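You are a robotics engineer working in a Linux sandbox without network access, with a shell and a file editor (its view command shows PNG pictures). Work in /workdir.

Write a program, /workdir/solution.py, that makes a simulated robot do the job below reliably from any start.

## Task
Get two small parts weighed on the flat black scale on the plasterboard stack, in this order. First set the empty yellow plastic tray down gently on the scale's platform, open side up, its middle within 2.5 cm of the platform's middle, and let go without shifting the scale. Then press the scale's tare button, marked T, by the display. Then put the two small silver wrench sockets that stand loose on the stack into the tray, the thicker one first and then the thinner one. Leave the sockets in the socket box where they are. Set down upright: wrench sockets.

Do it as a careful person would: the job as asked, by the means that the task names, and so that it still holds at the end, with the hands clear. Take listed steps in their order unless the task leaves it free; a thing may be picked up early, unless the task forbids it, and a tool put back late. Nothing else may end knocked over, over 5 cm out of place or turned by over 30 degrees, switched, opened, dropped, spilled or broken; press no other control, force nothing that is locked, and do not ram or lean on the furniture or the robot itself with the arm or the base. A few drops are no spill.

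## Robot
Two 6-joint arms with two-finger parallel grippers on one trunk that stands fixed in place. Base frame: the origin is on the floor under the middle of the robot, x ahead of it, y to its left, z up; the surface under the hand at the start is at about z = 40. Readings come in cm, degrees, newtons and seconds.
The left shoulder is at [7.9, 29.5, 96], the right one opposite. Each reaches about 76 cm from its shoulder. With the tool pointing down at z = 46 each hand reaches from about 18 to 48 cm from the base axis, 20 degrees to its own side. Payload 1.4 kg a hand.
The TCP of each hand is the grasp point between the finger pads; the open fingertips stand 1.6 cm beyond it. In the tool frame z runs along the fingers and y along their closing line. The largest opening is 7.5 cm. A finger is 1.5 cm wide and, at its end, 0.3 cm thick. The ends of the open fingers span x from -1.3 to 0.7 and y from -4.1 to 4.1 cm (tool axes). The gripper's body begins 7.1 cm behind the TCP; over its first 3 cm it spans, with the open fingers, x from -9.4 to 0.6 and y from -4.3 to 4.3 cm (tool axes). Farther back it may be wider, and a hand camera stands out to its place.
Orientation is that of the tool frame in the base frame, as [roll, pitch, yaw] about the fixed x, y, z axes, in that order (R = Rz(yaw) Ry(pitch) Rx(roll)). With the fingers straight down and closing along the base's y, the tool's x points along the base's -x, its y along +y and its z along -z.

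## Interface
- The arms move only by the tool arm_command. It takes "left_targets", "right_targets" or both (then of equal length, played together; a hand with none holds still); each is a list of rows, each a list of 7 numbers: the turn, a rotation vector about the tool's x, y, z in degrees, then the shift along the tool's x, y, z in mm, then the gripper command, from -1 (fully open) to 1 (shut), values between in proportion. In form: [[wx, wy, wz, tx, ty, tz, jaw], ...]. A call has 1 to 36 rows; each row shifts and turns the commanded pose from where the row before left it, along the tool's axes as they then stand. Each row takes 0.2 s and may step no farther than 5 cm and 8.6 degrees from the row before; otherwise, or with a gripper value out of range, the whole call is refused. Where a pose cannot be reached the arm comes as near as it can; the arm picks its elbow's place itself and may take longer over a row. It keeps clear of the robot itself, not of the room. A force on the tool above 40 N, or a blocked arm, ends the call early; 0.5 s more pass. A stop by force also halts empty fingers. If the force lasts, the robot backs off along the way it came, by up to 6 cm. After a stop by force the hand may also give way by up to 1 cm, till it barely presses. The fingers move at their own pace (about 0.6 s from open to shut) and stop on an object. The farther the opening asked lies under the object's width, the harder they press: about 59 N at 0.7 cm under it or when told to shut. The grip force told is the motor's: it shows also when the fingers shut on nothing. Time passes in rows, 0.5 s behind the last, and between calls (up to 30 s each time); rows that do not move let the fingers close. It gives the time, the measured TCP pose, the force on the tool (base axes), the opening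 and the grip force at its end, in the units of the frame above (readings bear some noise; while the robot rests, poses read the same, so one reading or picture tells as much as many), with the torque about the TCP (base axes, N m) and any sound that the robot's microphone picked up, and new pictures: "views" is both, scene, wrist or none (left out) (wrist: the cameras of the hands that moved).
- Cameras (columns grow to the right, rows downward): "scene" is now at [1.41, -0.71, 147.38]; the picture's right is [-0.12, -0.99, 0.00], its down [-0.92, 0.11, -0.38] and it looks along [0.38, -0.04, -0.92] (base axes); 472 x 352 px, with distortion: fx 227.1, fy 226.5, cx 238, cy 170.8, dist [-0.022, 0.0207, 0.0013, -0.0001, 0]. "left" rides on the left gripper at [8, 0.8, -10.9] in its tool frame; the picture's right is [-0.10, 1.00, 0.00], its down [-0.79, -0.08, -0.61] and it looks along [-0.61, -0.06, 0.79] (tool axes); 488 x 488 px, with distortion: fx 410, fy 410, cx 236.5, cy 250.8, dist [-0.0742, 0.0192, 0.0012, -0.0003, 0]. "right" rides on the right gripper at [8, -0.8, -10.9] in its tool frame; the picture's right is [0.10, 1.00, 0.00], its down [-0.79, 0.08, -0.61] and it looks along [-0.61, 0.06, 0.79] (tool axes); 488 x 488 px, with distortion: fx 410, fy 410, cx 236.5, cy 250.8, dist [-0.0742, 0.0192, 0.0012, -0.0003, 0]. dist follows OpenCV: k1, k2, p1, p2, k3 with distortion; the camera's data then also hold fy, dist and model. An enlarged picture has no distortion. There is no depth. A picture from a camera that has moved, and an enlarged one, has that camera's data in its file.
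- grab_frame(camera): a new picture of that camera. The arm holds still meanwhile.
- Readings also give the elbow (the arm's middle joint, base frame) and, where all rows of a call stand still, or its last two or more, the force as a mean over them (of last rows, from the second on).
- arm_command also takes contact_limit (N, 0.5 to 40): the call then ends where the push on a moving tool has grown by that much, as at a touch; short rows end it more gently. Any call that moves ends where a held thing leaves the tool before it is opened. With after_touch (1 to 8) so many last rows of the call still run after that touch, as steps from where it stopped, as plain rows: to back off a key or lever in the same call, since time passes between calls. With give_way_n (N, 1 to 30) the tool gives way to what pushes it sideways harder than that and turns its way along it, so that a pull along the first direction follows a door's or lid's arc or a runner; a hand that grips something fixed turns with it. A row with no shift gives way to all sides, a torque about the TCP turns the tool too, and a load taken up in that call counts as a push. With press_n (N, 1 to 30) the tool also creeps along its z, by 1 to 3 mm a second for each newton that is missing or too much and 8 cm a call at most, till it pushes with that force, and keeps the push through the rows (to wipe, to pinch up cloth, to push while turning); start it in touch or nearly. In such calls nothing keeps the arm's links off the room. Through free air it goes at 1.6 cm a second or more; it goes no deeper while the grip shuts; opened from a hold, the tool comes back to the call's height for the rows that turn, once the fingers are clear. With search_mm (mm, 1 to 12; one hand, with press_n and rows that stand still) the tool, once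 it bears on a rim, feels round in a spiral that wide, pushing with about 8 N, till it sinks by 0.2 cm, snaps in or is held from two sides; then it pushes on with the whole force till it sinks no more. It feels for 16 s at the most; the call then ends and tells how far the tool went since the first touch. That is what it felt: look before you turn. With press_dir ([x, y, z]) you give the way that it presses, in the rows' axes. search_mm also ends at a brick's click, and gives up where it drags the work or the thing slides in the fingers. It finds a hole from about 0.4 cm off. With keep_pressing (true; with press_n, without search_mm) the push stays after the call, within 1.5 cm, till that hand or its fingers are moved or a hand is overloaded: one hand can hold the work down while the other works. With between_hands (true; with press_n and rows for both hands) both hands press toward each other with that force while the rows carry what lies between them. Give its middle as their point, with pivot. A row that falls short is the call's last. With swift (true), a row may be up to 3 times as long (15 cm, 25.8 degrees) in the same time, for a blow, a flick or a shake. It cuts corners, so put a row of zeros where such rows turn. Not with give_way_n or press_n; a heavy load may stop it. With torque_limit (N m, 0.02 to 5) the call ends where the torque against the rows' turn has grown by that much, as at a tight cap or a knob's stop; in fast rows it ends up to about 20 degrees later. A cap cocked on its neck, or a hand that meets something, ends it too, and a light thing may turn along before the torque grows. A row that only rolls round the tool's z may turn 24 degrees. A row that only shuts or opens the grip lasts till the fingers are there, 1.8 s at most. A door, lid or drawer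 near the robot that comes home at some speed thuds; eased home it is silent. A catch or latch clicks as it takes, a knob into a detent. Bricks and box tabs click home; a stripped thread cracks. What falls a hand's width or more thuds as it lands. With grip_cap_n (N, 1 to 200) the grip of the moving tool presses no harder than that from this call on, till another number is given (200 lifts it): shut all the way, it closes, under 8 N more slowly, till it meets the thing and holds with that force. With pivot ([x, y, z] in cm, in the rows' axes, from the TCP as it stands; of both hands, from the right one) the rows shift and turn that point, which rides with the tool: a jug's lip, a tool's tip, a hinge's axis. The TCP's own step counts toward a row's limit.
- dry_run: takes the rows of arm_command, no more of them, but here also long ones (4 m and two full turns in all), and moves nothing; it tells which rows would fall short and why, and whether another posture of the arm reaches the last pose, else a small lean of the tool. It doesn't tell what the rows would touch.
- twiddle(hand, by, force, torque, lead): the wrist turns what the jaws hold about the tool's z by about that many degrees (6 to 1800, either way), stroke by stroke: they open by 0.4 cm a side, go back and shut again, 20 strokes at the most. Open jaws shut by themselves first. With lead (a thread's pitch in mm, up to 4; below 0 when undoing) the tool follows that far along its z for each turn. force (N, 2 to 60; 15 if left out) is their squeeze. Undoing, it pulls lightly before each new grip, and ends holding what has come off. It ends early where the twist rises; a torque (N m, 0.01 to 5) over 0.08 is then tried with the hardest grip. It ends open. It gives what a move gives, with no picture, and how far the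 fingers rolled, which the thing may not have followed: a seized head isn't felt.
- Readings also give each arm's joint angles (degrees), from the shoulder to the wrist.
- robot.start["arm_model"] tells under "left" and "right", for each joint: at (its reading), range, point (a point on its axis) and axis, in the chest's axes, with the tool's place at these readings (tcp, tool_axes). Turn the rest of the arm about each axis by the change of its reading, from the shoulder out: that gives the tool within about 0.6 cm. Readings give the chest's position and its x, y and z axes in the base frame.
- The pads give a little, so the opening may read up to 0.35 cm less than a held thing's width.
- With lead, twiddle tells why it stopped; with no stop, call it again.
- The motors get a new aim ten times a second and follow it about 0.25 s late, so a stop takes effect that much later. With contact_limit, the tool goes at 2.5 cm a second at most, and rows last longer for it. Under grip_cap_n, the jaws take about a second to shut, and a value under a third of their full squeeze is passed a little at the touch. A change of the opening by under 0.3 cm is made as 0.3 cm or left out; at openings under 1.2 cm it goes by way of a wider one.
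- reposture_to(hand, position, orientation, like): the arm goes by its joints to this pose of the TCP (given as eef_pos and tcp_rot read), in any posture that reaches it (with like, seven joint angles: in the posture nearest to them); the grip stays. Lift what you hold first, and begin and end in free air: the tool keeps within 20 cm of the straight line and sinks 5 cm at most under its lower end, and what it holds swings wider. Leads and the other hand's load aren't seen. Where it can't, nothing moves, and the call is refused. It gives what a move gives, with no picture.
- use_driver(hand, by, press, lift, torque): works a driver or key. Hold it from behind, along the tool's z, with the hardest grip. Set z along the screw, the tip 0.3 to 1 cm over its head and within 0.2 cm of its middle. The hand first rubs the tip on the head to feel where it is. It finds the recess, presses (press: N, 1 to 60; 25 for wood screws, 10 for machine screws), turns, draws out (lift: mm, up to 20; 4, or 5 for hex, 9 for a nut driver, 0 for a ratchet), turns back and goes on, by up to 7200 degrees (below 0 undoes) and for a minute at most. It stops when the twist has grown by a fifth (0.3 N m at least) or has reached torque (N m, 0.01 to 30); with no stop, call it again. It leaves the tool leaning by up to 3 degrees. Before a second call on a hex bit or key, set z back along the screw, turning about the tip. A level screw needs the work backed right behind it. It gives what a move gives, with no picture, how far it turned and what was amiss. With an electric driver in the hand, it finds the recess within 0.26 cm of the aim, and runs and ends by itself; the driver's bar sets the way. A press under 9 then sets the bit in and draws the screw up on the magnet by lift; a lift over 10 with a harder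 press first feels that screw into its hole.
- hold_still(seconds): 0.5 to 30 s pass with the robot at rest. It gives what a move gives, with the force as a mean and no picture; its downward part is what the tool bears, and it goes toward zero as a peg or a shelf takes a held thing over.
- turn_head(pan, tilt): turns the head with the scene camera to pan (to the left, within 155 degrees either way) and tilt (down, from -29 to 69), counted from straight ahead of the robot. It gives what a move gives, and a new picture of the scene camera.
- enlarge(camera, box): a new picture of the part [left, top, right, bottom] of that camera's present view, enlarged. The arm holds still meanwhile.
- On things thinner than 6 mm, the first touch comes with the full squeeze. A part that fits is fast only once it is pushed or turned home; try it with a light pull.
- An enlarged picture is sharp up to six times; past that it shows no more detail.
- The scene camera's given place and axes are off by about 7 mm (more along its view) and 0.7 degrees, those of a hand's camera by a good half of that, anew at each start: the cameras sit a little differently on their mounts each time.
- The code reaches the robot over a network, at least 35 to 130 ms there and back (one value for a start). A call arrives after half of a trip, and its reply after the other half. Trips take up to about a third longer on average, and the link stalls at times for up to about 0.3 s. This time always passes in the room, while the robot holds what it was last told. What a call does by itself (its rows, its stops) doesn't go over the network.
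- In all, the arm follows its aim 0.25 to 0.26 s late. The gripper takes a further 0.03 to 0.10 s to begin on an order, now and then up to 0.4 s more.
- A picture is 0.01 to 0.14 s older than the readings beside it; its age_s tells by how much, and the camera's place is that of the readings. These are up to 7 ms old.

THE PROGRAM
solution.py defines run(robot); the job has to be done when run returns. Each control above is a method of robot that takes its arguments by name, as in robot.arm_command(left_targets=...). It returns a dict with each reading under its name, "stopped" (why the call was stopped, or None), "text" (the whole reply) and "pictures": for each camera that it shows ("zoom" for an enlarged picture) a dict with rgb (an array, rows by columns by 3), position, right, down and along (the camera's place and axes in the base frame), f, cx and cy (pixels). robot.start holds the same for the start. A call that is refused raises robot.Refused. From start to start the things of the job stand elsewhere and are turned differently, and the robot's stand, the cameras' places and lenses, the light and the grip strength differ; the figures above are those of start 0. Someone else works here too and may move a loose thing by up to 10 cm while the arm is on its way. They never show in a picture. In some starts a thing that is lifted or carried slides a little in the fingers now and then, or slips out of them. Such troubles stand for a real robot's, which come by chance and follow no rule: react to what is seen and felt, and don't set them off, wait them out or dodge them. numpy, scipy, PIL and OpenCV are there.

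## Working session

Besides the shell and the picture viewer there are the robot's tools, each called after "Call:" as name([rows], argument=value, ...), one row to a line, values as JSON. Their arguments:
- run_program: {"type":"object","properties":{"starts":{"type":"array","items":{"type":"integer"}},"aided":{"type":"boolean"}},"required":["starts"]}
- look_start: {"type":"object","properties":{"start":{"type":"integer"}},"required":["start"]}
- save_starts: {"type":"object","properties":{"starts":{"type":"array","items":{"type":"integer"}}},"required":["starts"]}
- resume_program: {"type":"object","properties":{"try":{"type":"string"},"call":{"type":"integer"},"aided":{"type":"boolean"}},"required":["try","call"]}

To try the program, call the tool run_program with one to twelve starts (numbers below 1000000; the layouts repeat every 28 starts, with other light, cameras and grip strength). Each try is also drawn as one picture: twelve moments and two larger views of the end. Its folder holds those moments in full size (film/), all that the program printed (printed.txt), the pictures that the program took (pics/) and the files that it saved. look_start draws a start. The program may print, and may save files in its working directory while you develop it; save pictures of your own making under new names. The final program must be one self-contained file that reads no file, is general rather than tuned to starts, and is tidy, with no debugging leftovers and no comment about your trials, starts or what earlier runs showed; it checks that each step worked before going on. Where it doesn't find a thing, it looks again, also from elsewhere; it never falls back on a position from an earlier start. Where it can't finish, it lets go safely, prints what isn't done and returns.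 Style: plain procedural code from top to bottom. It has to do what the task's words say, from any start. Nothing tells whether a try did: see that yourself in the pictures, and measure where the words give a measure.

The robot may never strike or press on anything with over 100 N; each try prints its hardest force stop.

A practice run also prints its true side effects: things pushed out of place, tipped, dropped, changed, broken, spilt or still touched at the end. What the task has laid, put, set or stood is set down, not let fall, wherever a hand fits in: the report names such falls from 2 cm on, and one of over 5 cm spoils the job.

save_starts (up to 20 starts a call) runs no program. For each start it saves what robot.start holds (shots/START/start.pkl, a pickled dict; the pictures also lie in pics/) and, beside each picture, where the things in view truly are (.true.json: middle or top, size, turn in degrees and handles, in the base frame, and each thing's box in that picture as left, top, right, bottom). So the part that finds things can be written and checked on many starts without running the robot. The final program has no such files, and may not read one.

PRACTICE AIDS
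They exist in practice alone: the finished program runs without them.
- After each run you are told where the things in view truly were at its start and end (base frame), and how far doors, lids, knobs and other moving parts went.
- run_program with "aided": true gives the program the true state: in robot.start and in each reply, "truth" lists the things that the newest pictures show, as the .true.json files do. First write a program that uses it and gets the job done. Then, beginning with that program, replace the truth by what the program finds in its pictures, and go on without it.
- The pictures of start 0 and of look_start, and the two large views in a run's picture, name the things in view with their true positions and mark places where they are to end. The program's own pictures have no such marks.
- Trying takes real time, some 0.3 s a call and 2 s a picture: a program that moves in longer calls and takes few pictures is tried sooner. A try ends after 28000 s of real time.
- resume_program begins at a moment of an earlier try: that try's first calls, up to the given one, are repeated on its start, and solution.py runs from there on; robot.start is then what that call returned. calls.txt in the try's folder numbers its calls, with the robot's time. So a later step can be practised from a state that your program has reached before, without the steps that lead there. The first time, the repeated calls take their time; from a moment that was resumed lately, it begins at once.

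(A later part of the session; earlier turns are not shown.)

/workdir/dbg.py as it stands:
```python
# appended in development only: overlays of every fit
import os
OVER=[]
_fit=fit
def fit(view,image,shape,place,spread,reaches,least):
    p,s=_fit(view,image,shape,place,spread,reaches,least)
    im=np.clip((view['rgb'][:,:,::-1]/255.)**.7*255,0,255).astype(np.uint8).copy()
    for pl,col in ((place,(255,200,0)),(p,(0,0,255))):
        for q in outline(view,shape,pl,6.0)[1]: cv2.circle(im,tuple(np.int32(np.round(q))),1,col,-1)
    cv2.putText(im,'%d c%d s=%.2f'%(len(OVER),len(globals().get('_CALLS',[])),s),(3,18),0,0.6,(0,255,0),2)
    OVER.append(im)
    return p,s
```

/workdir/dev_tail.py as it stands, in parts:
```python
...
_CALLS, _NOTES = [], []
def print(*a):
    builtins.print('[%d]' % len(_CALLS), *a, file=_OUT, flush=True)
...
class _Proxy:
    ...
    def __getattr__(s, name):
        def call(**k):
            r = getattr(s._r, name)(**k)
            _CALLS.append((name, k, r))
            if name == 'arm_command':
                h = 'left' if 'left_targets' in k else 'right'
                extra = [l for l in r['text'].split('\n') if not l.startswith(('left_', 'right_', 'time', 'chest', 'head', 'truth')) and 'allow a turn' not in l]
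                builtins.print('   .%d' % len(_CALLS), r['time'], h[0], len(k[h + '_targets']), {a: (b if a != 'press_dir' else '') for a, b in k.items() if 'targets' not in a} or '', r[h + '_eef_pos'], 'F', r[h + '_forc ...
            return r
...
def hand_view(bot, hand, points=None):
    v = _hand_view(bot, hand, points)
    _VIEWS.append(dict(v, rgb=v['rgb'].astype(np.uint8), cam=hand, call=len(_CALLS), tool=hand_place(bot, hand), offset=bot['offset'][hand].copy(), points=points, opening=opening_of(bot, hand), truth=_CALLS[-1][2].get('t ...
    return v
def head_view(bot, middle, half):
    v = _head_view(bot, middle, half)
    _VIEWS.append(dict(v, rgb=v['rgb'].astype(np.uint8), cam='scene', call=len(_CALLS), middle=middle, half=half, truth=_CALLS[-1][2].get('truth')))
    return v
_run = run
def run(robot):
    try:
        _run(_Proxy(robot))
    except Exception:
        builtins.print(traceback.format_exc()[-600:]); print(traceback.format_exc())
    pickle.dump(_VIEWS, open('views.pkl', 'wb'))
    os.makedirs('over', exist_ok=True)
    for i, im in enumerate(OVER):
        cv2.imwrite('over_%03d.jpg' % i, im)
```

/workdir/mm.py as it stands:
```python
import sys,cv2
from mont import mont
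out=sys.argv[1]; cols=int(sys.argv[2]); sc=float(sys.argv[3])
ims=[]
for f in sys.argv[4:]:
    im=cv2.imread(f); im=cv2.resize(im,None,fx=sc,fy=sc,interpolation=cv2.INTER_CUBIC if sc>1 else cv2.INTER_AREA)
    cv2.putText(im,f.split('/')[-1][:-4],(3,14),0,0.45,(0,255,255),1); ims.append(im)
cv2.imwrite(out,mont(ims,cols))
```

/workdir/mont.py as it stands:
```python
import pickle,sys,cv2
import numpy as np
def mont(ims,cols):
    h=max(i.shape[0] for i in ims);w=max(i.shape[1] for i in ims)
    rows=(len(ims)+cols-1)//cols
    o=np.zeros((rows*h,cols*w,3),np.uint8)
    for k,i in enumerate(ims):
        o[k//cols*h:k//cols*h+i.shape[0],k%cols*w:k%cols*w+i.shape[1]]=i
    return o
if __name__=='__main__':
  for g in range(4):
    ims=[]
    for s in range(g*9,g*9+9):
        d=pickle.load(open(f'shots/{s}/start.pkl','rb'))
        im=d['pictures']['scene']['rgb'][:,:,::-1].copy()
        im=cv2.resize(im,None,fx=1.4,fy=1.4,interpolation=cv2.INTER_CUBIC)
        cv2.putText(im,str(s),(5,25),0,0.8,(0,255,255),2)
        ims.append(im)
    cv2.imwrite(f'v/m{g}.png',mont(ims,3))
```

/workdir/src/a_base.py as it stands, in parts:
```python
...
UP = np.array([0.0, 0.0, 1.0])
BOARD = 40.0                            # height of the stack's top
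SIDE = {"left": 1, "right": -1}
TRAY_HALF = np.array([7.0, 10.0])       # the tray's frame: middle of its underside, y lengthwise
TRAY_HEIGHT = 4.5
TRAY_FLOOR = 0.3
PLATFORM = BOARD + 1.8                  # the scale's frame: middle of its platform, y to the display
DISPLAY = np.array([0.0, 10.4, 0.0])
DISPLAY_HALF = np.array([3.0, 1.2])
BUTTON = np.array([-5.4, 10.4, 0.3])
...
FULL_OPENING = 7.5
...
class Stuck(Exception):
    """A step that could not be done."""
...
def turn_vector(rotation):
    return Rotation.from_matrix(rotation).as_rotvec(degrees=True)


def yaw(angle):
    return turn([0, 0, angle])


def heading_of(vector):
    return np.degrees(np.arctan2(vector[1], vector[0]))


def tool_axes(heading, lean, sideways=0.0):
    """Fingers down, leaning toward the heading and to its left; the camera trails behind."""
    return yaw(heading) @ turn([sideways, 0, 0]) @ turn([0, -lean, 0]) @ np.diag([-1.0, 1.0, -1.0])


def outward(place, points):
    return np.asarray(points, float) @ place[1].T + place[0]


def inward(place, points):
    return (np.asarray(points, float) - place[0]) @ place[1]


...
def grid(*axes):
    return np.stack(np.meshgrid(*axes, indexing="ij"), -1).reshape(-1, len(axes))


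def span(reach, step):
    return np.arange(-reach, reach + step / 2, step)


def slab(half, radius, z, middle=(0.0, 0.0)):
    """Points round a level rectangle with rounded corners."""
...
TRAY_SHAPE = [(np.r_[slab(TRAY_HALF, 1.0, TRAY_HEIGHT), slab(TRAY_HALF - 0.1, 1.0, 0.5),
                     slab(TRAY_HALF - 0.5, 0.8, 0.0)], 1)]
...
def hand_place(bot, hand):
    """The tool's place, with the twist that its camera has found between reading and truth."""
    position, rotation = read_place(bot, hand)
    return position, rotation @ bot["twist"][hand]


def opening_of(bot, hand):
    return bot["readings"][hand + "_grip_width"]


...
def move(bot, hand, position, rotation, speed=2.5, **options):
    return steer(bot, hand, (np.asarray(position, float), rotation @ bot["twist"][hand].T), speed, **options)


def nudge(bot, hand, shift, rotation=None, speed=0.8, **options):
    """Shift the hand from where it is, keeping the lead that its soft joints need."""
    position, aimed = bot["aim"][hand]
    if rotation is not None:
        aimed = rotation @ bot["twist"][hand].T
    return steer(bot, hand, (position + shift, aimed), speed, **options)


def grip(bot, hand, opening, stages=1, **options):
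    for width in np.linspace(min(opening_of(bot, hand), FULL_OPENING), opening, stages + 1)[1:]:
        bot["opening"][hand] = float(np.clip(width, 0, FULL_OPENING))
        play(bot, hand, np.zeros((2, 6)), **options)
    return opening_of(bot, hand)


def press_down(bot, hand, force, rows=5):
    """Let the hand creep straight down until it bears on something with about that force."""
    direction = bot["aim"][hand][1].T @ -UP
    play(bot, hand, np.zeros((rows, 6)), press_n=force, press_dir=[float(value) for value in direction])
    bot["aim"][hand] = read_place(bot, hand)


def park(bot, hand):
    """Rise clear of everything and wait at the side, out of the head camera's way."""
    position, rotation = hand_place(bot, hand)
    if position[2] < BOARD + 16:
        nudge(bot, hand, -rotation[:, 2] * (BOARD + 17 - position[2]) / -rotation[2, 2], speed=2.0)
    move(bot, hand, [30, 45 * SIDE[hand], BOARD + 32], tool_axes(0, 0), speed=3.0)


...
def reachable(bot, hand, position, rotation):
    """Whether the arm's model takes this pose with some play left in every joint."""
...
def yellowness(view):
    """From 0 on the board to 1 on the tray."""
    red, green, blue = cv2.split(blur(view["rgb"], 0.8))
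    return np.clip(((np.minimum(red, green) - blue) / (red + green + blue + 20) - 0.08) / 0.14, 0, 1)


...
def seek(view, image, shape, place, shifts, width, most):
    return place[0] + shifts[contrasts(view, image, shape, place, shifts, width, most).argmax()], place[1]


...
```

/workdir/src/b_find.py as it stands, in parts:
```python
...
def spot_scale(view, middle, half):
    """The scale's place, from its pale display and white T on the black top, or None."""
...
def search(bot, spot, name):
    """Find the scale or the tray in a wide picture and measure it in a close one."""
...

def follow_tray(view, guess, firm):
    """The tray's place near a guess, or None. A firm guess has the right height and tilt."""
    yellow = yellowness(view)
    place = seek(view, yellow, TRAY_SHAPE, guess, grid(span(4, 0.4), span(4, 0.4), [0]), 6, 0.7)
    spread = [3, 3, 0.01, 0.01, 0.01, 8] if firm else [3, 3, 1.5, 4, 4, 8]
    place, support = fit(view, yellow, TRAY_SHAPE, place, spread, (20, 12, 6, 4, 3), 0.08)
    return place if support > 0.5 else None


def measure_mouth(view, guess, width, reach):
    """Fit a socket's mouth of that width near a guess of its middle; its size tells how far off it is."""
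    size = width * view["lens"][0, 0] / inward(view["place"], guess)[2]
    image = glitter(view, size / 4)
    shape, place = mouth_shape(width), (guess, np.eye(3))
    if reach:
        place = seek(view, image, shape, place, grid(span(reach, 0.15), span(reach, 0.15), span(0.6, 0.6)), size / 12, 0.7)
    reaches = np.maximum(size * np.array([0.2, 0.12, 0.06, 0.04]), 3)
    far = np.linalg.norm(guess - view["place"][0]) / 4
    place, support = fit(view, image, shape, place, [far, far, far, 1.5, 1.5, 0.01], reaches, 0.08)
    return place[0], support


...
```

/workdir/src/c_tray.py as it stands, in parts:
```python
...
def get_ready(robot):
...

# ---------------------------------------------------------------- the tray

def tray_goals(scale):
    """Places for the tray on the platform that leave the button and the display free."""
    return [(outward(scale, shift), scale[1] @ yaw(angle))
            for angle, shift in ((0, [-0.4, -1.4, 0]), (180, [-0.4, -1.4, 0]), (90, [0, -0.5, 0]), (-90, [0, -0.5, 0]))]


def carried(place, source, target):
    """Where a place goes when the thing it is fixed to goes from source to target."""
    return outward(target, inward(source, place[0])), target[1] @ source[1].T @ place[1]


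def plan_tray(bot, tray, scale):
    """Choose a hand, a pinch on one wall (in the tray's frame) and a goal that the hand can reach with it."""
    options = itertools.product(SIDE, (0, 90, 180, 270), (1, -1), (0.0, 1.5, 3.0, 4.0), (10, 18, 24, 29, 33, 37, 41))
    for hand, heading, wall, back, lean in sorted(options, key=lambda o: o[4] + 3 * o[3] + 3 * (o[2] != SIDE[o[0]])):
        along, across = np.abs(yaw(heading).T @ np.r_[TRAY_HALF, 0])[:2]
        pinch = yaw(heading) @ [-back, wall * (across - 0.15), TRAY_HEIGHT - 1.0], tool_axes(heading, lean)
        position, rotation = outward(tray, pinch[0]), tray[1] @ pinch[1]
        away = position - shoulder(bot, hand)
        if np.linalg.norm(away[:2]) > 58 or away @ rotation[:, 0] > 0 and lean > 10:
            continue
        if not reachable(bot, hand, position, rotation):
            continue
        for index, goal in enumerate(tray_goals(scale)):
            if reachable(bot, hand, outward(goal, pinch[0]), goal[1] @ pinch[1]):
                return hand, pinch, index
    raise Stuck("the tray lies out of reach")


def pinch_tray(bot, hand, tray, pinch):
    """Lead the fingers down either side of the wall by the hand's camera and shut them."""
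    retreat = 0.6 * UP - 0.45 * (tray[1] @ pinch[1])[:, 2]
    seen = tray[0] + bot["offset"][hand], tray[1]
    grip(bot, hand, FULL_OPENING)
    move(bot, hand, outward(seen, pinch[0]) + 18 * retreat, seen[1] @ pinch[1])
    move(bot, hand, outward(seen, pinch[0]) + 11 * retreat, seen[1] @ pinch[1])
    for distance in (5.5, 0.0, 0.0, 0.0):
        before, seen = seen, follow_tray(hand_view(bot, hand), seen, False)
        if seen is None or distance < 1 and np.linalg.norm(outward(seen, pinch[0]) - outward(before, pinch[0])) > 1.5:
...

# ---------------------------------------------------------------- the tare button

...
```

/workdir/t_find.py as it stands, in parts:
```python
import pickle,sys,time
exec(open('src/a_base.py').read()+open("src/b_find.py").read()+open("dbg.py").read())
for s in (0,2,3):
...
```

View /workdir/v/a.png

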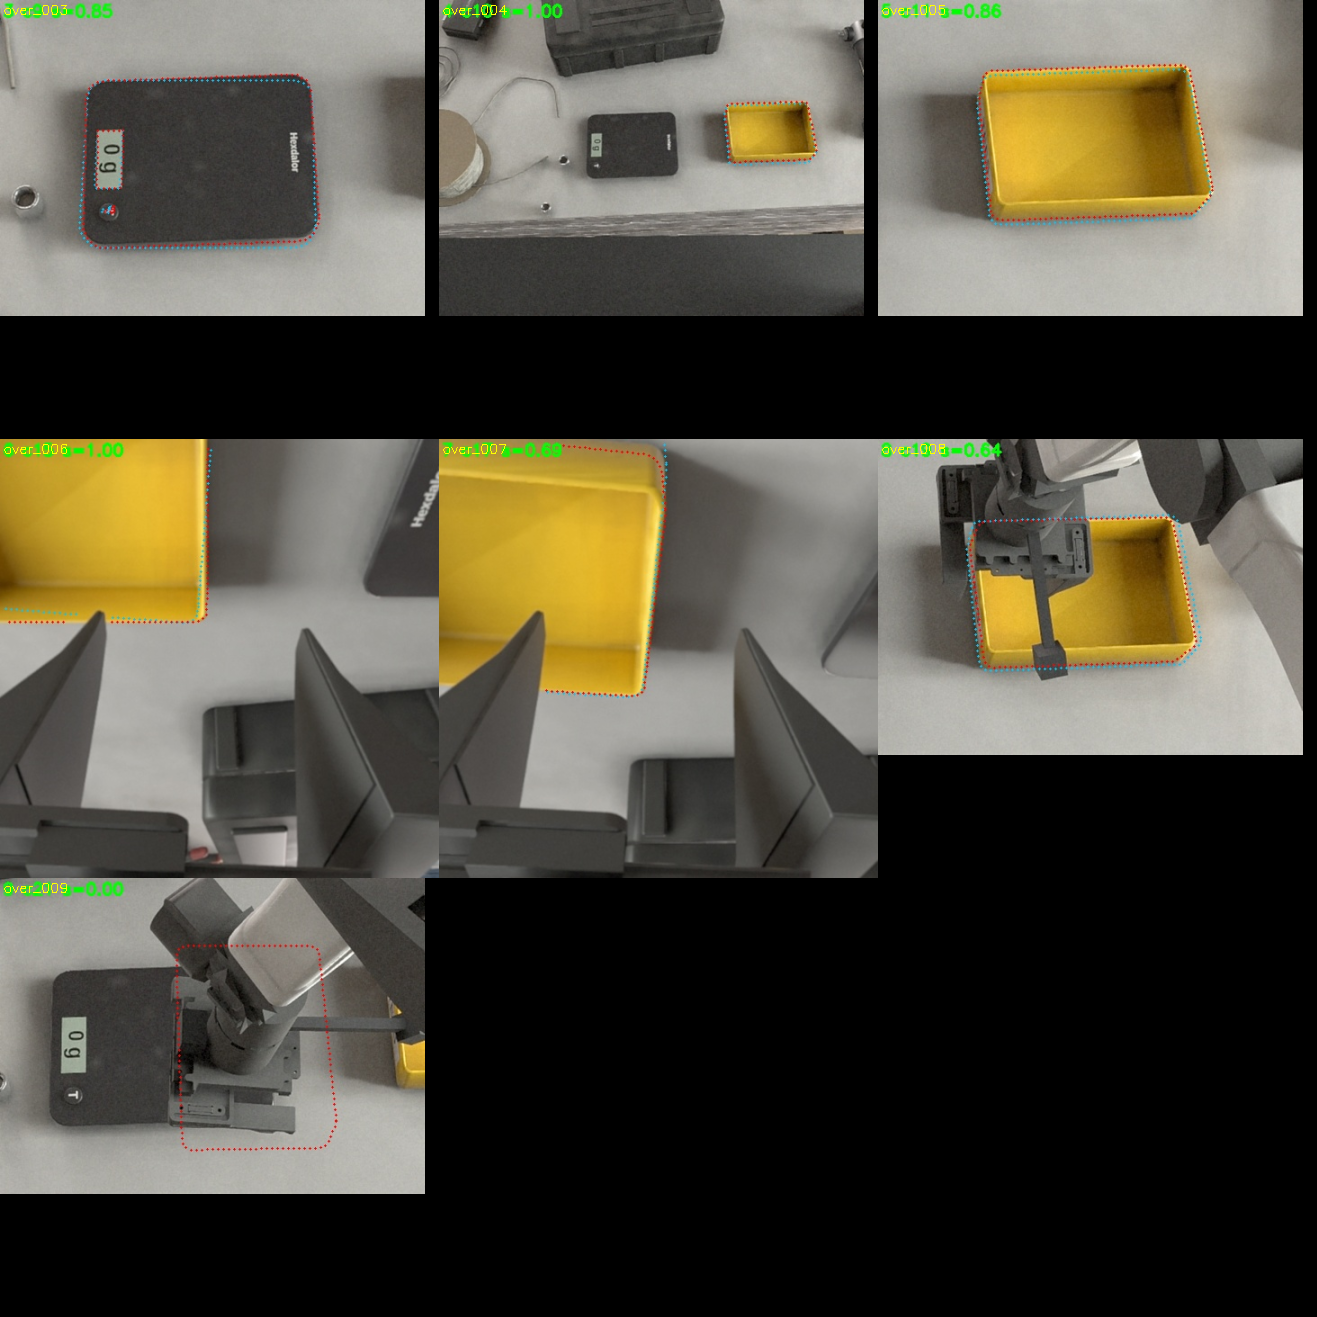

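```bash
cd /workdir && python - <<'E'
import re
s=open('src/c_tray.py').read()
a=s.index('# ---------------------------------------------------------------- the tray')
b=s.index('# ---------------------------------------------------------------- the tare button')
new='''# ---------------------------------------------------------------- the tray

def tray_goal(scale, flipped):
    """The tray's place on the platform, a little off the middle so that the button stays free."""
    return outward(scale, TRAY_SHIFT), scale[1] @ yaw(180 * flipped)


def tray_sits_well(scale, tray):
    corners = inward(scale, outward(tray, slab(TRAY_HALF, 1.0, 0.0)))
    return np.linalg.norm(inward(scale, tray[0])[:2]) < 2.15 and corners[:, 1].max() < BUTTON[1] - 1.1


def carried(place, source, target):
    """Where a place goes when the thing it is fixed to goes from source to target."""
    return outward(target, inward(source, place[0])), target[1] @ source[1].T @ place[1]


def plan_tray(bot, tray, scale):
    """Choose a hand, a pinch on one wall (in the tray's frame) and a goal that the hand can reach with it."""
    options = itertools.product(("right", "left"), (0, 180, 90, 270), (1, -1), (0.0, 1.5, 3.0, 4.0),
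                                (15, 22, 27, 31, 35, 39, 43))
    for hand, heading, wall, back, lean in sorted(options, key=lambda option: option[4] + 3 * option[3]):
        across = np.abs(yaw(heading).T @ np.r_[TRAY_HALF, 0])[1]
        pinch = yaw(heading) @ [-back, wall * (across - 0.15), TRAY_HEIGHT - 1.0], tool_axes(heading, lean)
        flipped = (scale[1].T @ tray[1] @ pinch[1])[0, 2] * pinch[1][0, 2] < 0
        places = [(outward(place, pinch[0]), place[1] @ pinch[1]) for place in (tray, tray_goal(scale, flipped))]
        if wall == SIDE[hand] and all(axes[0, 2] > -0.1 and reachable(bot, hand, at, axes) for at, axes in places):
            return hand, pinch, flipped
    raise Stuck("the tray lies out of reach")


def pinch_tray(bot, hand, tray, pinch):
    """Lead the fingers down either side of the wall by the hand's camera and shut them."""
    ahead = yaw(heading_of((tray[1] @ pinch[1])[:, 2]))
    seen = tray[0] + bot["offset"][hand], tray[1]
    bot["opening"][hand] = FULL_OPENING
    move(bot, hand, outward(seen, pinch[0]) + ahead @ [-8, 0, 15], seen[1] @ pinch[1])
    move(bot, hand, outward(seen, pinch[0]) + ahead @ [-8, 0, 7.5], seen[1] @ pinch[1])
    for stage, stop in enumerate(([-4, 0, 4.5], [0, 0, 0], [0, 0, 0])):
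        before, seen = seen, follow_tray(hand_view(bot, hand), seen, (3, 1.5, 4) if stage == 0 else (1.5, 0.5, 1))
        print('pinch', stage, seen and (outward(seen, pinch[0]).round(2), turn_vector(seen[1] @ tray[1].T).round(1)))  # DEV
        if seen is None or stage > 0 and np.linalg.norm(outward(seen, pinch[0]) - outward(before, pinch[0])) > 2.0:
            return False
        shift = outward(seen, pinch[0]) + ahead @ stop - hand_place(bot, hand)[0]
        if np.linalg.norm(shift) > 0.5 and not nudge(bot, hand, shift, seen[1] @ pinch[1], speed=1.0):
            return False
    grip(bot, hand, 2.0)
    return 0.03 < grip(bot, hand, 0.0, grip_cap_n=40) < 0.9


def watch_tray(bot, guess, spread):
    view = head_view(bot, guess[0], 17)
    return view, follow_tray(view, guess, spread)


def carry_tray(bot, hand, tray, scale, flipped):
    """Lift the pinched tray, bring it over the platform and lower it; the head camera checks each stage."""
    for stage, stop in enumerate((None, [0, -3, 2.2], [0, 0, 1.0], [0, 0, 0.6])):
        goal = tray_goal(scale, flipped)
        target = (np.r_[tray[0][:2], PLATFORM + 2.2], tray[1]) if stage == 0 else (goal[0] + scale[1] @ stop, goal[1])
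        before = hand_place(bot, hand)
        position, rotation = carried(before, tray, target)
        nudge(bot, hand, position - before[0], rotation, 1.2)
        guess = carried(tray, before, hand_place(bot, hand))
        view, tray = watch_tray(bot, guess, (3, 0.3, 4))
        print('tray', stage, guess[0].round(2), tray and (tray[0].round(2), turn_vector(tray[1]).round(1)), opening_of(bot, hand), true_tray())  # DEV
        if tray is None:
            return
        if stage == 1:
            scale = spot_scale(view, scale[0], (16, 22)) or scale
    press_down(bot, hand, 2)
    view, tray = watch_tray(bot, goal, (3, 0.01, 0.01))  # DEV
    print('down', goal[0].round(2), tray[0].round(2), turn_vector(tray[1]).round(1), true_tray())  # DEV


def let_go(bot, hand, opening, rise):
    grip(bot, hand, opening_of(bot, hand) + 0.5)
    grip(bot, hand, opening)
    nudge(bot, hand, rise * (0.6 * UP - 0.45 * hand_place(bot, hand)[1][:, 2]))


def set_tray(bot):
    scale = search(bot, spot_scale, "scale")
    tray = search(bot, spot_tray, "tray")
    tray = follow_tray(head_view(bot, tray[0], 15), (np.r_[tray[0][:2], BOARD], yaw(heading_of(tray[1][:, 0]))), (3, 0.01, 0.01))
    hand, pinch, flipped = plan_tray(bot, tray, scale)
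    print('plan', hand, pinch[0].round(1), turn_vector(pinch[1]).round(), flipped, tray[0].round(2), scale[0].round(2), true_tray())  # DEV
    held = pinch_tray(bot, hand, tray, pinch)
    print('pinched', held, opening_of(bot, hand))  # DEV
    if held:
        carry_tray(bot, hand, tray, scale, flipped)
    let_go(bot, hand, 3.0, 7)
    park(bot, hand)
    view, tray = watch_tray(bot, tray_goal(scale, flipped), (3, 0.01, 0.01))
    scale = spot_scale(view, scale[0], (16, 22))
    print('on scale', inward(scale, tray[0]).round(2), scale[0].round(2), tray_sits_well(scale, tray), true_tray())  # DEV
    return scale, tray


'''
open('src/c_tray.py','w').write(s[:a]+new+s[b:])
s=open('src/b_find.py').read()
a=s.index('def follow_tray'); b=s.index('def measure_mouth')
s=s[:a]+'''def follow_tray(view, guess, spread):
    """The tray's place near a guess, or None. The spread tells how unsure its position, height and tilt are."""
    yellow = yellowness(view)
    sideways, height, tilt = spread
    place = seek(view, yellow, TRAY_SHAPE, guess, grid(span(4, 0.4), span(4, 0.4), [0]), 6, 0.7)
    place, support = fit(view, yellow, TRAY_SHAPE, place, [sideways, sideways, height, tilt, tilt, 5], (20, 12, 6, 4, 3), 0.08)
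    return place if support > 0.5 else None


'''+s[b:]
open('src/b_find.py','w').write(s)
s=open('src/a_base.py').read()
s=s.replace("TRAY_FLOOR = 0.3\n","TRAY_FLOOR = 0.3\nTRAY_SHIFT = np.array([-0.3, -1.4, 0.0])\n")
open('src/a_base.py','w').write(s)
s=open('dev_tail.py').read()
s=s.replace("_run = run\n",'''def _things(name):
    for c in _CALLS[::-1]:
        f = [t for t in c[2].get('truth') or [] if t['name'] == name and 'centre' in t]
        if f: return f
    return []
def true_tray():
    return ['TRUE'] + [(t['centre'], t['yaw'], t['foot_top_z']) for t in _things('tees tray')]
_run = run
''')
open('dev_tail.py','w').write(s)
E
cat > build.sh <<'E'
#!/bin/bash
cd /workdir
cat "$@" dbg.py dev_tail.py > solution.py
python -m py_compile solution.py
E
chmod +x build.sh && ./build.sh src/a_base.py src/b_find.py src/c_tray.py src/x_collect.py && python -c "
import json;print(json.load(open('shots/0/pics/000_scene.true.json'))['things'][:20])" | cut -c1-2500
```

```text
[{'name': 'tees tray', 'centre': [51.5, -28.3, 42.2], 'size': [14.0, 20.0, 4.5], 'yaw': -178.0, 'tilt': 0, 'foot_top_z': [40.0, 44.5], 'box': [261, 138, 304, 170]}, {'name': 'mixing scale pan', 'top': [49.0, 3.2, 41.8], 'size': [14.6, 14.0], 'yaw': -178.0}, {'name': 'mixing scale tare button', 'centre': [43.3, 13.4, 41.9], 'handles': [[43.3, 13.4, 42.1]], 'moves': 'slides', 'axis': [0.0, 0.0, -1.0], 'now': -0.0, 'shut_open': [0.0, 0.2]}, {'name': 'wrench socket', 'centre': [44.6, 21.2, 41.3], 'size': [2.6, 2.6, 2.6], 'yaw': -104.0, 'tilt': 0, 'foot_top_z': [40.0, 42.6], 'box': [181, 175, 187, 182]}, {'name': 'tees tray', 'top': [51.5, -28.3, 40.3], 'size': [12.8, 18.8], 'yaw': -178.0}, {'name': 'wrench socket', 'centre': [33.1, 24.5, 41.3], 'size': [2.3, 2.3, 2.6], 'yaw': 109.0, 'tilt': 0, 'foot_top_z':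 [40.0, 42.6], 'box': [175, 198, 181, 205]}, {'name': 'mixing scale', 'centre': [49.0, 5.0, 40.9], 'size': [17.0, 22.0, 1.8], 'yaw': -178.0, 'tilt': 0, 'foot_top_z': [40.0, 41.8], 'box': [193, 149, 240, 185]}, {'name': 'grey wire offcut', 'centre': [52.9, 37.7, 40.7], 'corners': [[64.9, 25.1, 40.3], [69.0, 35.0, 40.3], [42.1, 51.0, 40.5], [39.7, 37.2, 41.4]], 'top_z': 41.4, 'box': [137, 144, 179, 196]}, {'name': 'twin and earth drum', 'centre': [44.2, 49.0, 45.5], 'size': [20.0, 20.0, 11.0], 'yaw': -150.0, 'tilt': 0, 'foot_top_z': [40.0, 51.0], 'box': [104, 159, 149, 206]}]
```

Call:
run_program(starts=[0], aided=true)

```text
start 0: the program ran to its end; ended at 31 s after 31 calls; force stops 0; side effects: tee tray is still touched; picture: runs/007_start0/film.png
truly, at the start (base frame, cm): tees tray middle [51.5, -28.3, 42.2], turned -178.0 degrees; mixing scale pan top [49.0, 3.2, 41.8], turned -178.0 degrees; mixing scale tare button middle [43.3, 13.4, 41.9], slid to -0.0 (shut 0.0, open 0.2); wrench socket middle [44.6, 21.2, 41.3], turned -104.0 degrees; tees tray top [51.5, -28.3, 40.3], turned -178.0 degrees; wrench socket middle [33.1, 24.5, 41.3], turned 109.0 degrees; mixing scale middle [49.0, 5.0, 40.9], turned -178.0 degrees; grey wire offcut middle [52.9, 37.7, 40.7]; twin and earth drum middle [44.2, 49.0, 45.5], turned -150.0 degrees
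truly, at the end (base frame, cm): tees tray middle [49.3, 0.2, 46.0], turned -178.0 degrees; mixing scale pan top [49.0, 3.2, 41.8], turned -178.0 degrees; mixing scale tare button middle [43.3, 13.4, 41.9], slid to -0.0 (shut 0.0, open 0.2); wrench socket middle [44.6, 21.2, 41.3], turned -104.0 degrees; tees tray top [49.1, 0.3, 44.1], turned -178.0 degrees; wrench socket middle [33.1, 24.5, 41.3], turned 109.0 degrees; mixing scale middle [49.0, 5.0, 40.9], turned -178.0 degrees; twin and earth drum middle [44.2, 49.0, 45.5], turned -150.0 degrees; grey wire offcut middle [52.9, 37.7, 40.7]; black tool case middle [87.4, 5.9, 44.5], turned 100.0 degrees; black tool case lid middle [87.9, 6.0, 52.6], turned to -0.0 degrees (shut 0.0, open 105.0)
truly, parts that move: mixing scale tare button slides from 0 (shut) to 2 (open) mm: -0 at the start, -0 to -0 on the way, -0 at the end; bare grinder spindle turns from 0 (shut) to 360 (open) degrees: -0 at the start, -0 to -0 on the way, -0 at the end; black tool case lid turns from 0 (shut) to 105 (open) degrees: -0 at the start, -0 to -0 on the way, -0 at the end
(most recent call last):
  File "solution.py", line 777, in run
    _run(_Proxy(robot))
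    ~~~~^^^^^^^^^^^^^^^
  File "solution.py", line 707, in run
    scale, tray = set_tray(bot)
                  ~~~~~~~~^^^^^
  File "solution.py", line 647, in set_tray
    carry_tray(bot, hand, tray, scale, flipped)
    ~~~~~~~~~~^^^^^^^^^^^^^^^^^^^^^^^^^^^^^^^^^
  File "solution.py", line 629, in carry_tray
    print('down', goal[0].round(2), tray[0].round(2), turn_vector(tray[1]).round(1), true_tray())  # DEV
                                    ~~~~^^^
TypeError: 'NoneType' object is not subscriptable
```

```bash
cd /workdir && cut -c1-250 runs/007_start0/out.txt | head -40; python mm.py v/a.png 3 0.9 runs/007_start0/over_00[7-9].jpg runs/007_start0/over_01*.jpg
```

```text
   .1 2.0 l 7  [24.36, 22.05, 62.24] F [1.6, 1.4, 2.9] w 7.5 0.1  
   .3 4.6 l 9  [29.63, 44.69, 71.65] F [-0.5, -0.8, -1.2] w 7.5 0.0  
   .4 6.4 r 6  [23.8, -21.92, 61.91] F [0.3, 0.6, -3.8] w 7.5 0.0  
   .6 9.0 r 9  [29.64, -44.76, 71.63] F [0.7, 0.8, -1.3] w 7.5 0.0  
[6] mount [array([  8.17,   1.42, -10.82]), array([  7.75,  -0.39, -10.28])]
[12] plan right [-1.5 -9.8  3.5] [  0. 165.   0.] False [ 51.5  -28.65  40.  ] [48.75  3.17 41.8 ] ['TRUE', ([51.5, -28.3, 42.2], -178.0, [40.0, 44.5])]
   .13 12.8 r 8  [42.23, -38.97, 58.76] F [-2.3, -0.7, 3.7] w 7.5 0.0  
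   .14 14.0 r 3  [42.5, -39.05, 51.37] F [-3.1, 1.4, 5.8] w 7.5 0.1  
[15] pinch 0 (array([ 49.89, -37.8 ,  42.41]), array([-1.2,  2.1,  4.9]))
   .16 15.8 r 6  [46.22, -37.82, 46.87] F [-3.8, 0.8, 4.9] w 7.5 0.1  
[17] pinch 1 (array([ 50.18, -37.96,  42.62]), array([-1.6,  1.8,  4.8]))
   .18 17.7 r 6  [50.12, -38.01, 42.75] F [-6.2, 0.8, 5.8] w 7.5 0.0  
[19] pinch 2 (array([ 50.38, -38.18,  42.77]), array([-1.8,  1.6,  5. ]))
   .20 19.2 r 2  [50.21, -38.01, 42.74] F [-4.7, 0.4, 4.9] w 1.98 0.1  
   .21 21.0 r 2 {'grip_cap_n': 40} [50.16, -38.0, 42.71] F [-0.5, -0.3, 2.0] w 0.27 36.0  
[21] pinched True 0.27
   .22 22.4 r 4  [48.68, -37.83, 45.45] F [5.0, -0.1, -7.5] w 0.27 36.1  
[23] tray 0 [ 49.98 -28.48  42.72] (array([ 49.93, -28.55,  42.63]), array([-3.4, -1.5,  0.7])) 0.27 ['TRUE', ([49.9, -28.0, 44.8], -178.0, [42.4, 47.3])]
   .24 27.6 r 23  [48.57, -11.08, 47.08] F [-4.6, -3.1, 2.7] w 0.27 35.7  
[25] tray 1 [49.56 -1.65 44.67] (array([49.2 , -1.02, 44.89]), array([ 1.2, -2.8,  2.7])) 0.27 ['TRUE', ([49.6, -1.2, 47.1], -177.0, [43.9, 50.2])]
   .26 28.7 r 3  [46.93, -10.35, 45.21] F [3.7, 1.3, -5.0] w 0.27 36.3  ['right hand out of reach, approached as far as the arm can: row 2 (row 2: joint 2 at its end (1 is at the shoulder); short by 1.0 cm and 1.0 degrees)']
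[27] tray 2 [47.41 -0.35 42.73] (array([49.95,  0.74, 43.01]), array([ 1. , -5.1,  2.8])) 0.27 ['TRUE', ([49.8, 0.5, 46.0], -177.0, [42.9, 49.1])]
   .28 29.7 r 2  [47.72, -9.9, 45.95] F [-1.6, -1.7, 1.2] w 0.27 36.0  ['right hand out of reach, approached as far as the arm can: row 1 (row 1: joint 2 at its end (1 is at the shoulder); short by 0.6 cm and 2.0 degrees)']
[29] tray 3 [50.84  1.19 43.88] (array([49.17,  0.47, 43.93]), array([ 0.9, -4.3,  2.3])) 0.27 ['TRUE', ([49.5, 0.3, 46.3], -178.0, [43.1, 49.4])]
   .30 30.7 r 5 {'press_n': 2, 'press_dir': ''} [48.24, -9.69, 46.17] F [-2.3, -1.5, 2.7] w 0.27 35.7  ['right hand out of reach, approached as far as the arm can: row 2 (row 2: joint 2 at its end (1 is at the shoulder); short by 0.0 cm and 0.0 degre
[31] Traceback (most recent call last):
  File "solution.py", line 777, in run
    _run(_Proxy(robot))
    ~~~~^^^^^^^^^^^^^^^
  File "solution.py", line 707, in run
    scale, tray = set_tray(bot)
                  ~~~~~~~~^^^^^
  File "solution.py", line 647, in set_tray
    carry_tray(bot, hand, tray, scale, flipped)
    ~~~~~~~~~~^^^^^^^^^^^^^^^^^^^^^^^^^^^^^^^^^
  File "solution.py", line 629, in carry_tray
    print('down', goal[0].round(2), tray[0].round(2), turn_vector(tray[1]).round(1), true_tray())  # DEV
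                                    ~~~~^^^
TypeError: 'NoneType' object is not subscriptable
```

View /workdir/v/a.png

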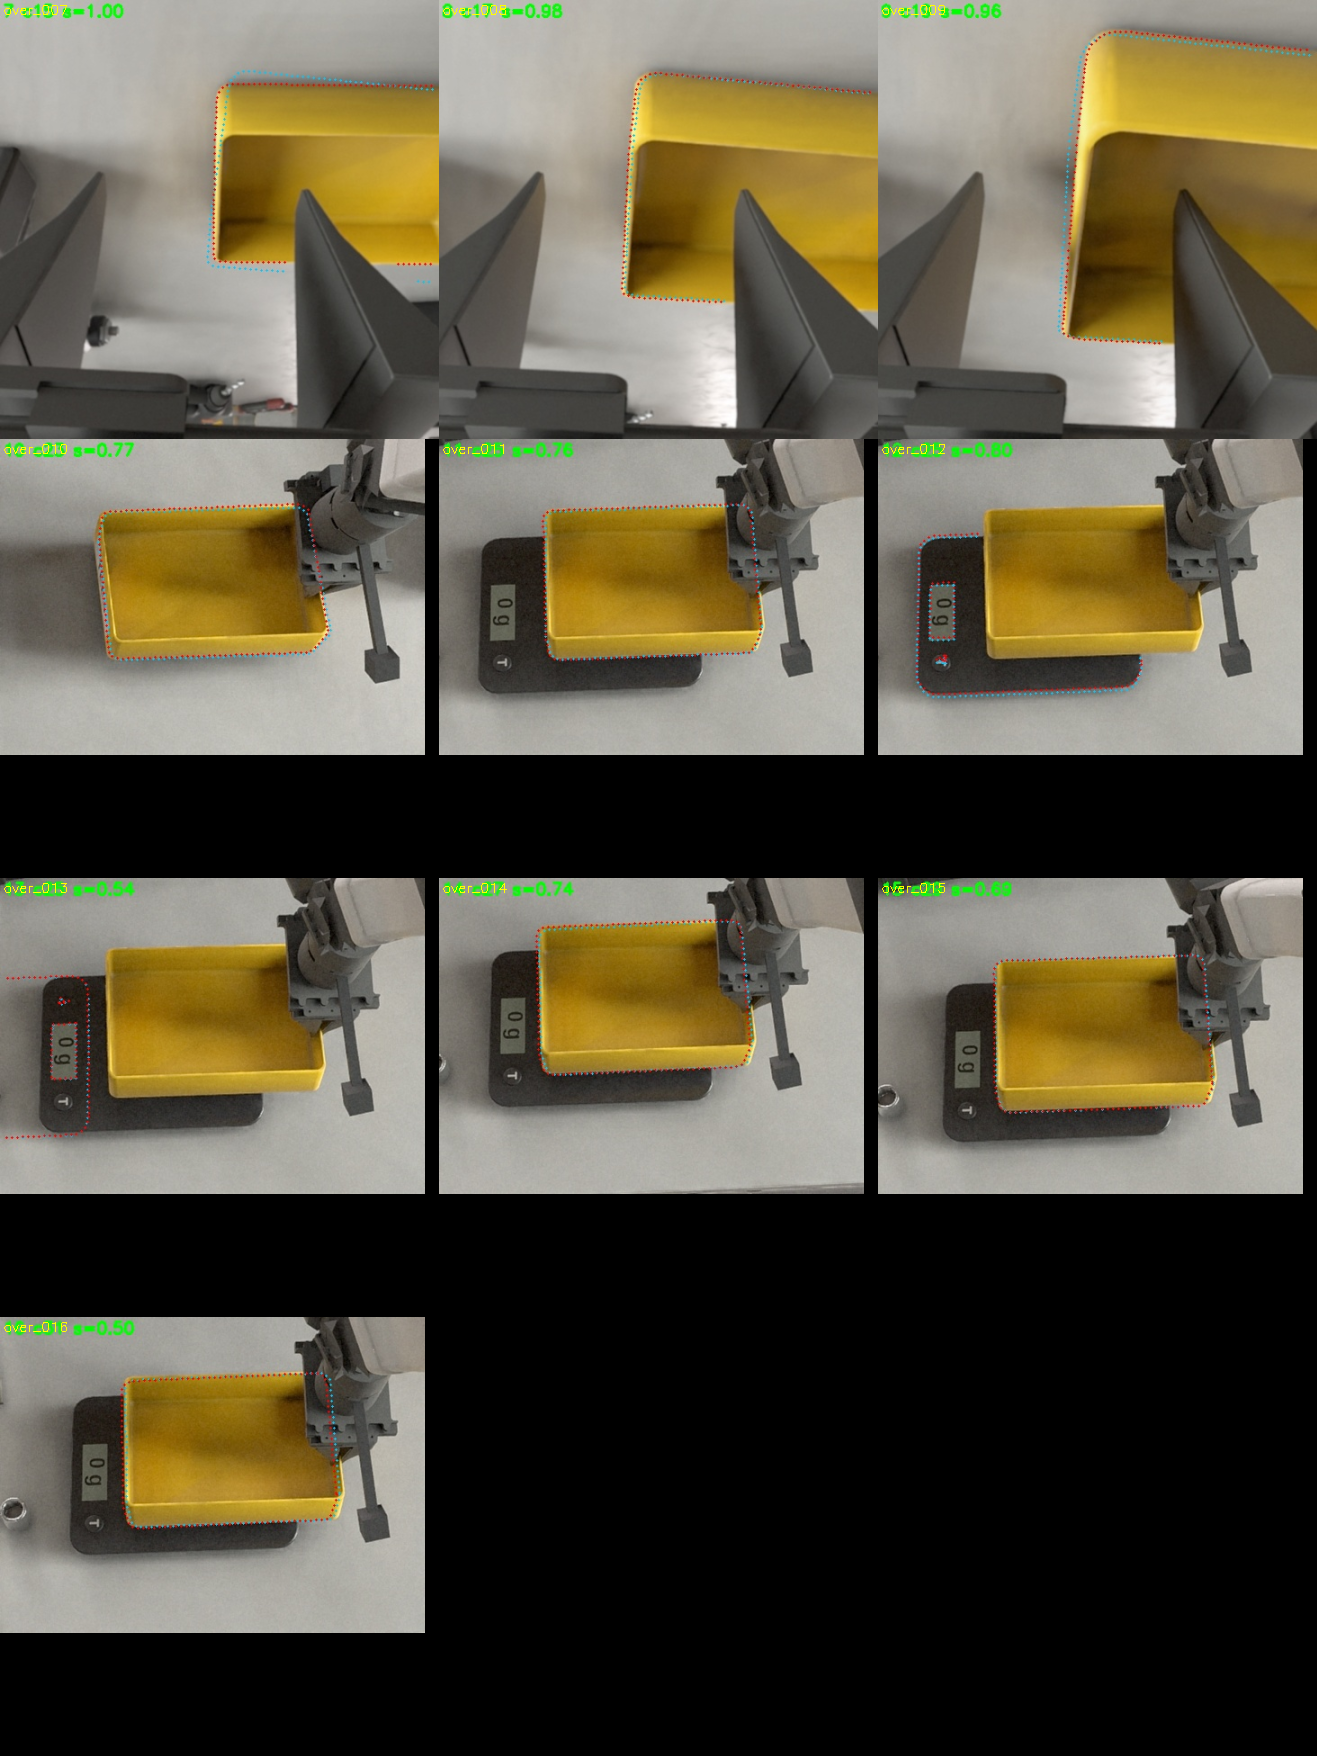

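```bash
cd /workdir && cat kin.py | head -50; python - <<'E'
import pickle
d=pickle.load(open('shots/0/start.pkl','rb'))
print(d['arm_model']['right'])
L=pickle.load(open('runs/005_start0/log.pkl','rb'))
print(type(L),len(L)); print([type(x) for x in L[0]] if isinstance(L[0],tuple) else L[0].keys())
E
```

```text
import numpy as np, pickle
from scipy.spatial.transform import Rotation as Rot
def rot(axis,deg):
    a=np.asarray(axis,float); n=np.linalg.norm(a)
    return Rot.from_rotvec(a/n*np.radians(deg)).as_matrix()
def fk(m,q,chest=np.array([0,0,96.])):
    R=np.eye(3); t=np.zeros(3); ax=[];pt=[]
    for i in (0,1,3,4,5,6):
        a=np.array(m['axis'][i]); p=np.array(m['point'][i])
        ax.append(R@a); pt.append(R@p+t+chest)
        Ri=rot(a,q[i]-m['at'][i])
        t=t+R@(p-Ri@p); R=R@Ri
    return R@np.array(m['tcp'])+t+chest, R@np.array(m['tool_axes']).T, np.array(ax),np.array(pt)
J=[0,1,3,4,5,6]
def ik(m,p,R,q0,margin=0):
    q=np.array(q0,float); lo=np.array(m['range'])[:,0]+margin; hi=np.array(m['range'])[:,1]-margin
    for it in range(60):
        pp,RR,ax,pt=fk(m,q)
        e=np.r_[p-pp,15*Rot.from_matrix(R@RR.T).as_rotvec()]
        if np.linalg.norm(e)<0.01: break
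        Jm=np.r_[np.cross(ax,pp-pt).T,15*ax.T]
        d=np.degrees(Jm.T@np.linalg.solve(Jm@Jm.T+0.3*np.eye(6),e))
        d*=min(1,15/np.abs(d).max())
        q[J]=np.clip(q[J]+d,lo[J],hi[J])
    return q,np.linalg.norm(e)
def tool(az,lean,roll=0):
    # fingers lean outward along azimuth az
    return rot([0,0,1],az)@rot([0,1,0],-lean)@np.diag([-1.,1,-1])@rot([0,0,1],roll)
if __name__=='__main__':
    d=pickle.load(open('shots/0/start.pkl','rb')); m=d['arm_model']['left']
    p,R,_,_=fk(m,[20.8, 106.4, 0.0, 19.0, 52.5, 90.0, 20.5]); print(p,Rot.from_matrix(R).as_euler('xyz',degrees=True))
    p,R,_,_=fk(m,[-13.6, 40.7, 0.0, 101.1, 38.4, 90.5, -13.4]); print(p,Rot.from_matrix(R).as_euler('xyz',degrees=True))
    for z in (41.5,42.5,44,46,48,52,56):
        out=[]
        for lean in (-10,0,5,10,15,20,25,30,35,40,45,50):
            ok=[]
            for r in np.arange(10,62,0.5):
                q,e=ik(m,np.array([6+r,30,z]),tool(0,lean),[0,100,0,60,10,90,0])
                if e<0.05: ok.append(r)
            out.append(f'{lean}:{ok[0]}-{ok[-1]}' if ok else f'{lean}:-')
        print(z,' '.join(out))
{'at': [24.61, 61.17, 0.0, 99.16, 19.9, 89.58, 24.59], 'range': [[-148.0, 173.0], [-88.0, 118.0], [0.0, 0.0], [2.0, 175.0], [-88.0, 88.0], [2.0, 178.0], [-118.0, 118.0]], 'point': [[6.0, -30.0, -4.09], [7.82, -29.16, 0.0], [7.82, -29.16, 0.0], [28.84, -19.53, 12.73], [41.48, -13.75, -8.32], [45.04, -12.12, -15.74], [41.43, -13.75, -19.25]], 'axis': [[0.0, 0.0, 1.0], [-0.4164, 0.9092, 0.0], [0.0, 0.0, 0.0], [-0.4164, 0.9092, 0.0], [-0.4164, 0.9092, 0.0], [-0.9092, -0.4164, 0.004], [-0.0067, 0.005, -1.0]], 'slides': [False, False, False, False, False, False, False], 'tcp': [36.94, -13.68, -32.32], 'tool_axes': [[-1.0, -0.0004, 0.0067], [-0.0003, 1.0, 0.005], [-0.0067, 0.005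, -1.0]]}
<class 'list'> 20
dict_keys(['tag', 'cam', 'pic', 'read', 'truth'])
```

```bash
cd /workdir && python - <<'E'
s=open('dev_tail.py').read()
s=s.replace("                h = 'left' if 'left_targets' in k else 'right'\n","                h = 'left' if 'left_targets' in k else 'right'\n                _MOVES.append(dict(call=len(_CALLS), hand=h, rows=k[h + '_targets'], options={a: b for a, b in k.items() if 'targets' not in a}, aim=_BOT[0]['aim'][h], read={a: b for a, b in r.items() if a not in ('pictures', 'truth')}))\n")
s=s.replace("_run = run\n","_MOVES, _BOT = [], []\n_get_ready = get_ready\ndef get_ready(robot):\n    _BOT.append(_get_ready(robot))\n    return _BOT[0]\n_run = run\n")
s=s.replace("    pickle.dump(_VIEWS, open('views.pkl', 'wb'))\n","    pickle.dump(_VIEWS, open('views.pkl', 'wb'))\n    pickle.dump((_MOVES, {a: b for a, b in robot.start.items() if a != 'pictures'}), open('moves.pkl', 'wb'))\n")
open('dev_tail.py','w').write(s)
E
cat > src/x_lag.py <<'E'


def run(robot):
    bot = get_ready(robot)
    rng = np.random.default_rng(1)
    for hand in SIDE:
        for at, lean in (([46, 20, 52], 25), ([32, 25, 52], 10), ([55, 32, 52], 33)):
            at = np.array(at, float) * [1, SIDE[hand], 1]
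            if hand == 'left': at[1] -= 10
            move(bot, hand, at, tool_axes(0, lean))
            for k in range(10):
                p = at + rng.uniform(-2, 2, 3) * (1 if k % 3 else 0.3)
                move(bot, hand, p, tool_axes(rng.uniform(-3, 3), lean + rng.uniform(-2, 2), rng.uniform(-2, 2)), speed=0.8)
        park(bot, hand)
E
./build.sh src/a_base.py src/b_find.py src/c_tray.py src/x_lag.py
```

```text
(no output)
```

Call:
run_program(starts=[0,3], aided=true)

```text
start 0: the program ran to its end; ended at 95 s after 70 calls; force stops 0; side effects: none; picture: runs/008_start0/film.png
truly, at the start (base frame, cm): tees tray middle [51.5, -28.3, 42.2], turned -178.0 degrees; mixing scale pan top [49.0, 3.2, 41.8], turned -178.0 degrees; mixing scale tare button middle [43.3, 13.4, 41.9], slid to -0.0 (shut 0.0, open 0.2); wrench socket middle [44.6, 21.2, 41.3], turned -104.0 degrees; tees tray top [51.5, -28.3, 40.3], turned -178.0 degrees; wrench socket middle [33.1, 24.5, 41.3], turned 109.0 degrees; mixing scale middle [49.0, 5.0, 40.9], turned -178.0 degrees; grey wire offcut middle [52.9, 37.7, 40.7]; twin and earth drum middle [44.2, 49.0, 45.5], turned -150.0 degrees
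truly, at the end (base frame, cm): tees tray middle [51.5, -28.3, 42.2], turned -178.0 degrees; mixing scale pan top [49.0, 3.2, 41.8], turned -178.0 degrees; mixing scale tare button middle [43.3, 13.4, 41.9], slid to -0.0 (shut 0.0, open 0.2); wrench socket middle [44.6, 21.2, 41.3], turned -104.0 degrees; tees tray top [51.5, -28.3, 40.3], turned -178.0 degrees; wrench socket middle [33.1, 24.5, 41.3], turned 109.0 degrees; twin and earth drum middle [44.2, 49.0, 45.5], turned -150.0 degrees; battery pack middle [53.4, -57.9, 43.8], turned -176.0 degrees; grey wire offcut middle [52.9, 37.7, 40.7]
truly, parts that move: mixing scale tare button slides from 0 (shut) to 2 (open) mm: -0 at the start, -0 to -0 on the way, -0 at the end; black tool case lid turns from 0 (shut) to 105 (open) degrees: -0 at the start, -0 to -0 on the way, -0 at the end; black tool case handle turns from 0 (shut) to 90 (open) degrees: -0 at the start, -0 to -0 on the way, -0 at the end; socket set box lid turns from 0 (shut) to 110 (open) degrees: -0 at the start, -0 to -0 on the way, -0 at the end

start 3: the program ran to its end; ended at 95 s after 70 calls; force stops 0; side effects: none; picture: runs/008_start3/film.png
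truly, at the start (base frame, cm): tees tray middle [46.9, -25.3, 42.2], turned -178.0 degrees; mixing scale pan top [44.1, 3.2, 41.8], turned -178.0 degrees; mixing scale tare button middle [38.3, 13.4, 41.9], slid to -0.0 (shut 0.0, open 0.2); wrench socket middle [42.0, 19.0, 41.3], turned 180.0 degrees; tees tray top [46.9, -25.3, 40.3], turned -178.0 degrees; wrench socket middle [30.5, 28.7, 41.3], turned 170.0 degrees; grey wire offcut middle [47.9, 37.7, 40.7]; twin and earth drum middle [39.2, 49.0, 45.5], turned -150.0 degrees; mixing scale middle [44.0, 5.0, 40.9], turned -178.0 degrees
truly, at the end (base frame, cm): tees tray middle [46.9, -25.3, 42.2], turned -178.0 degrees; mixing scale pan top [44.1, 3.2, 41.8], turned -178.0 degrees; mixing scale tare button middle [38.3, 13.4, 41.9], slid to -0.0 (shut 0.0, open 0.2); wrench socket middle [42.0, 19.0, 41.3], turned 180.0 degrees; tees tray top [46.9, -25.3, 40.3], turned -178.0 degrees; wrench socket middle [30.5, 28.7, 41.3], turned 170.0 degrees; twin and earth drum middle [39.2, 49.0, 45.5], turned -150.0 degrees; battery pack middle [48.4, -57.9, 43.8], turned -176.0 degrees; grey wire offcut middle [47.9, 37.7, 40.7]
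truly, parts that move: mixing scale tare button slides from 0 (shut) to 2 (open) mm: -0 at the start, -0 to -0 on the way, -0 at the end; black tool case lid turns from 0 (shut) to 105 (open) degrees: -0 at the start, -0 to -0 on the way, -0 at the end; black tool case handle turns from 0 (shut) to 90 (open) degrees: -0 at the start, -0 to -0 on the way, -0 at the end; socket set box lid turns from 0 (shut) to 110 (open) degrees: -0 at the start, -0 to -0 on the way, -0 at the end
```

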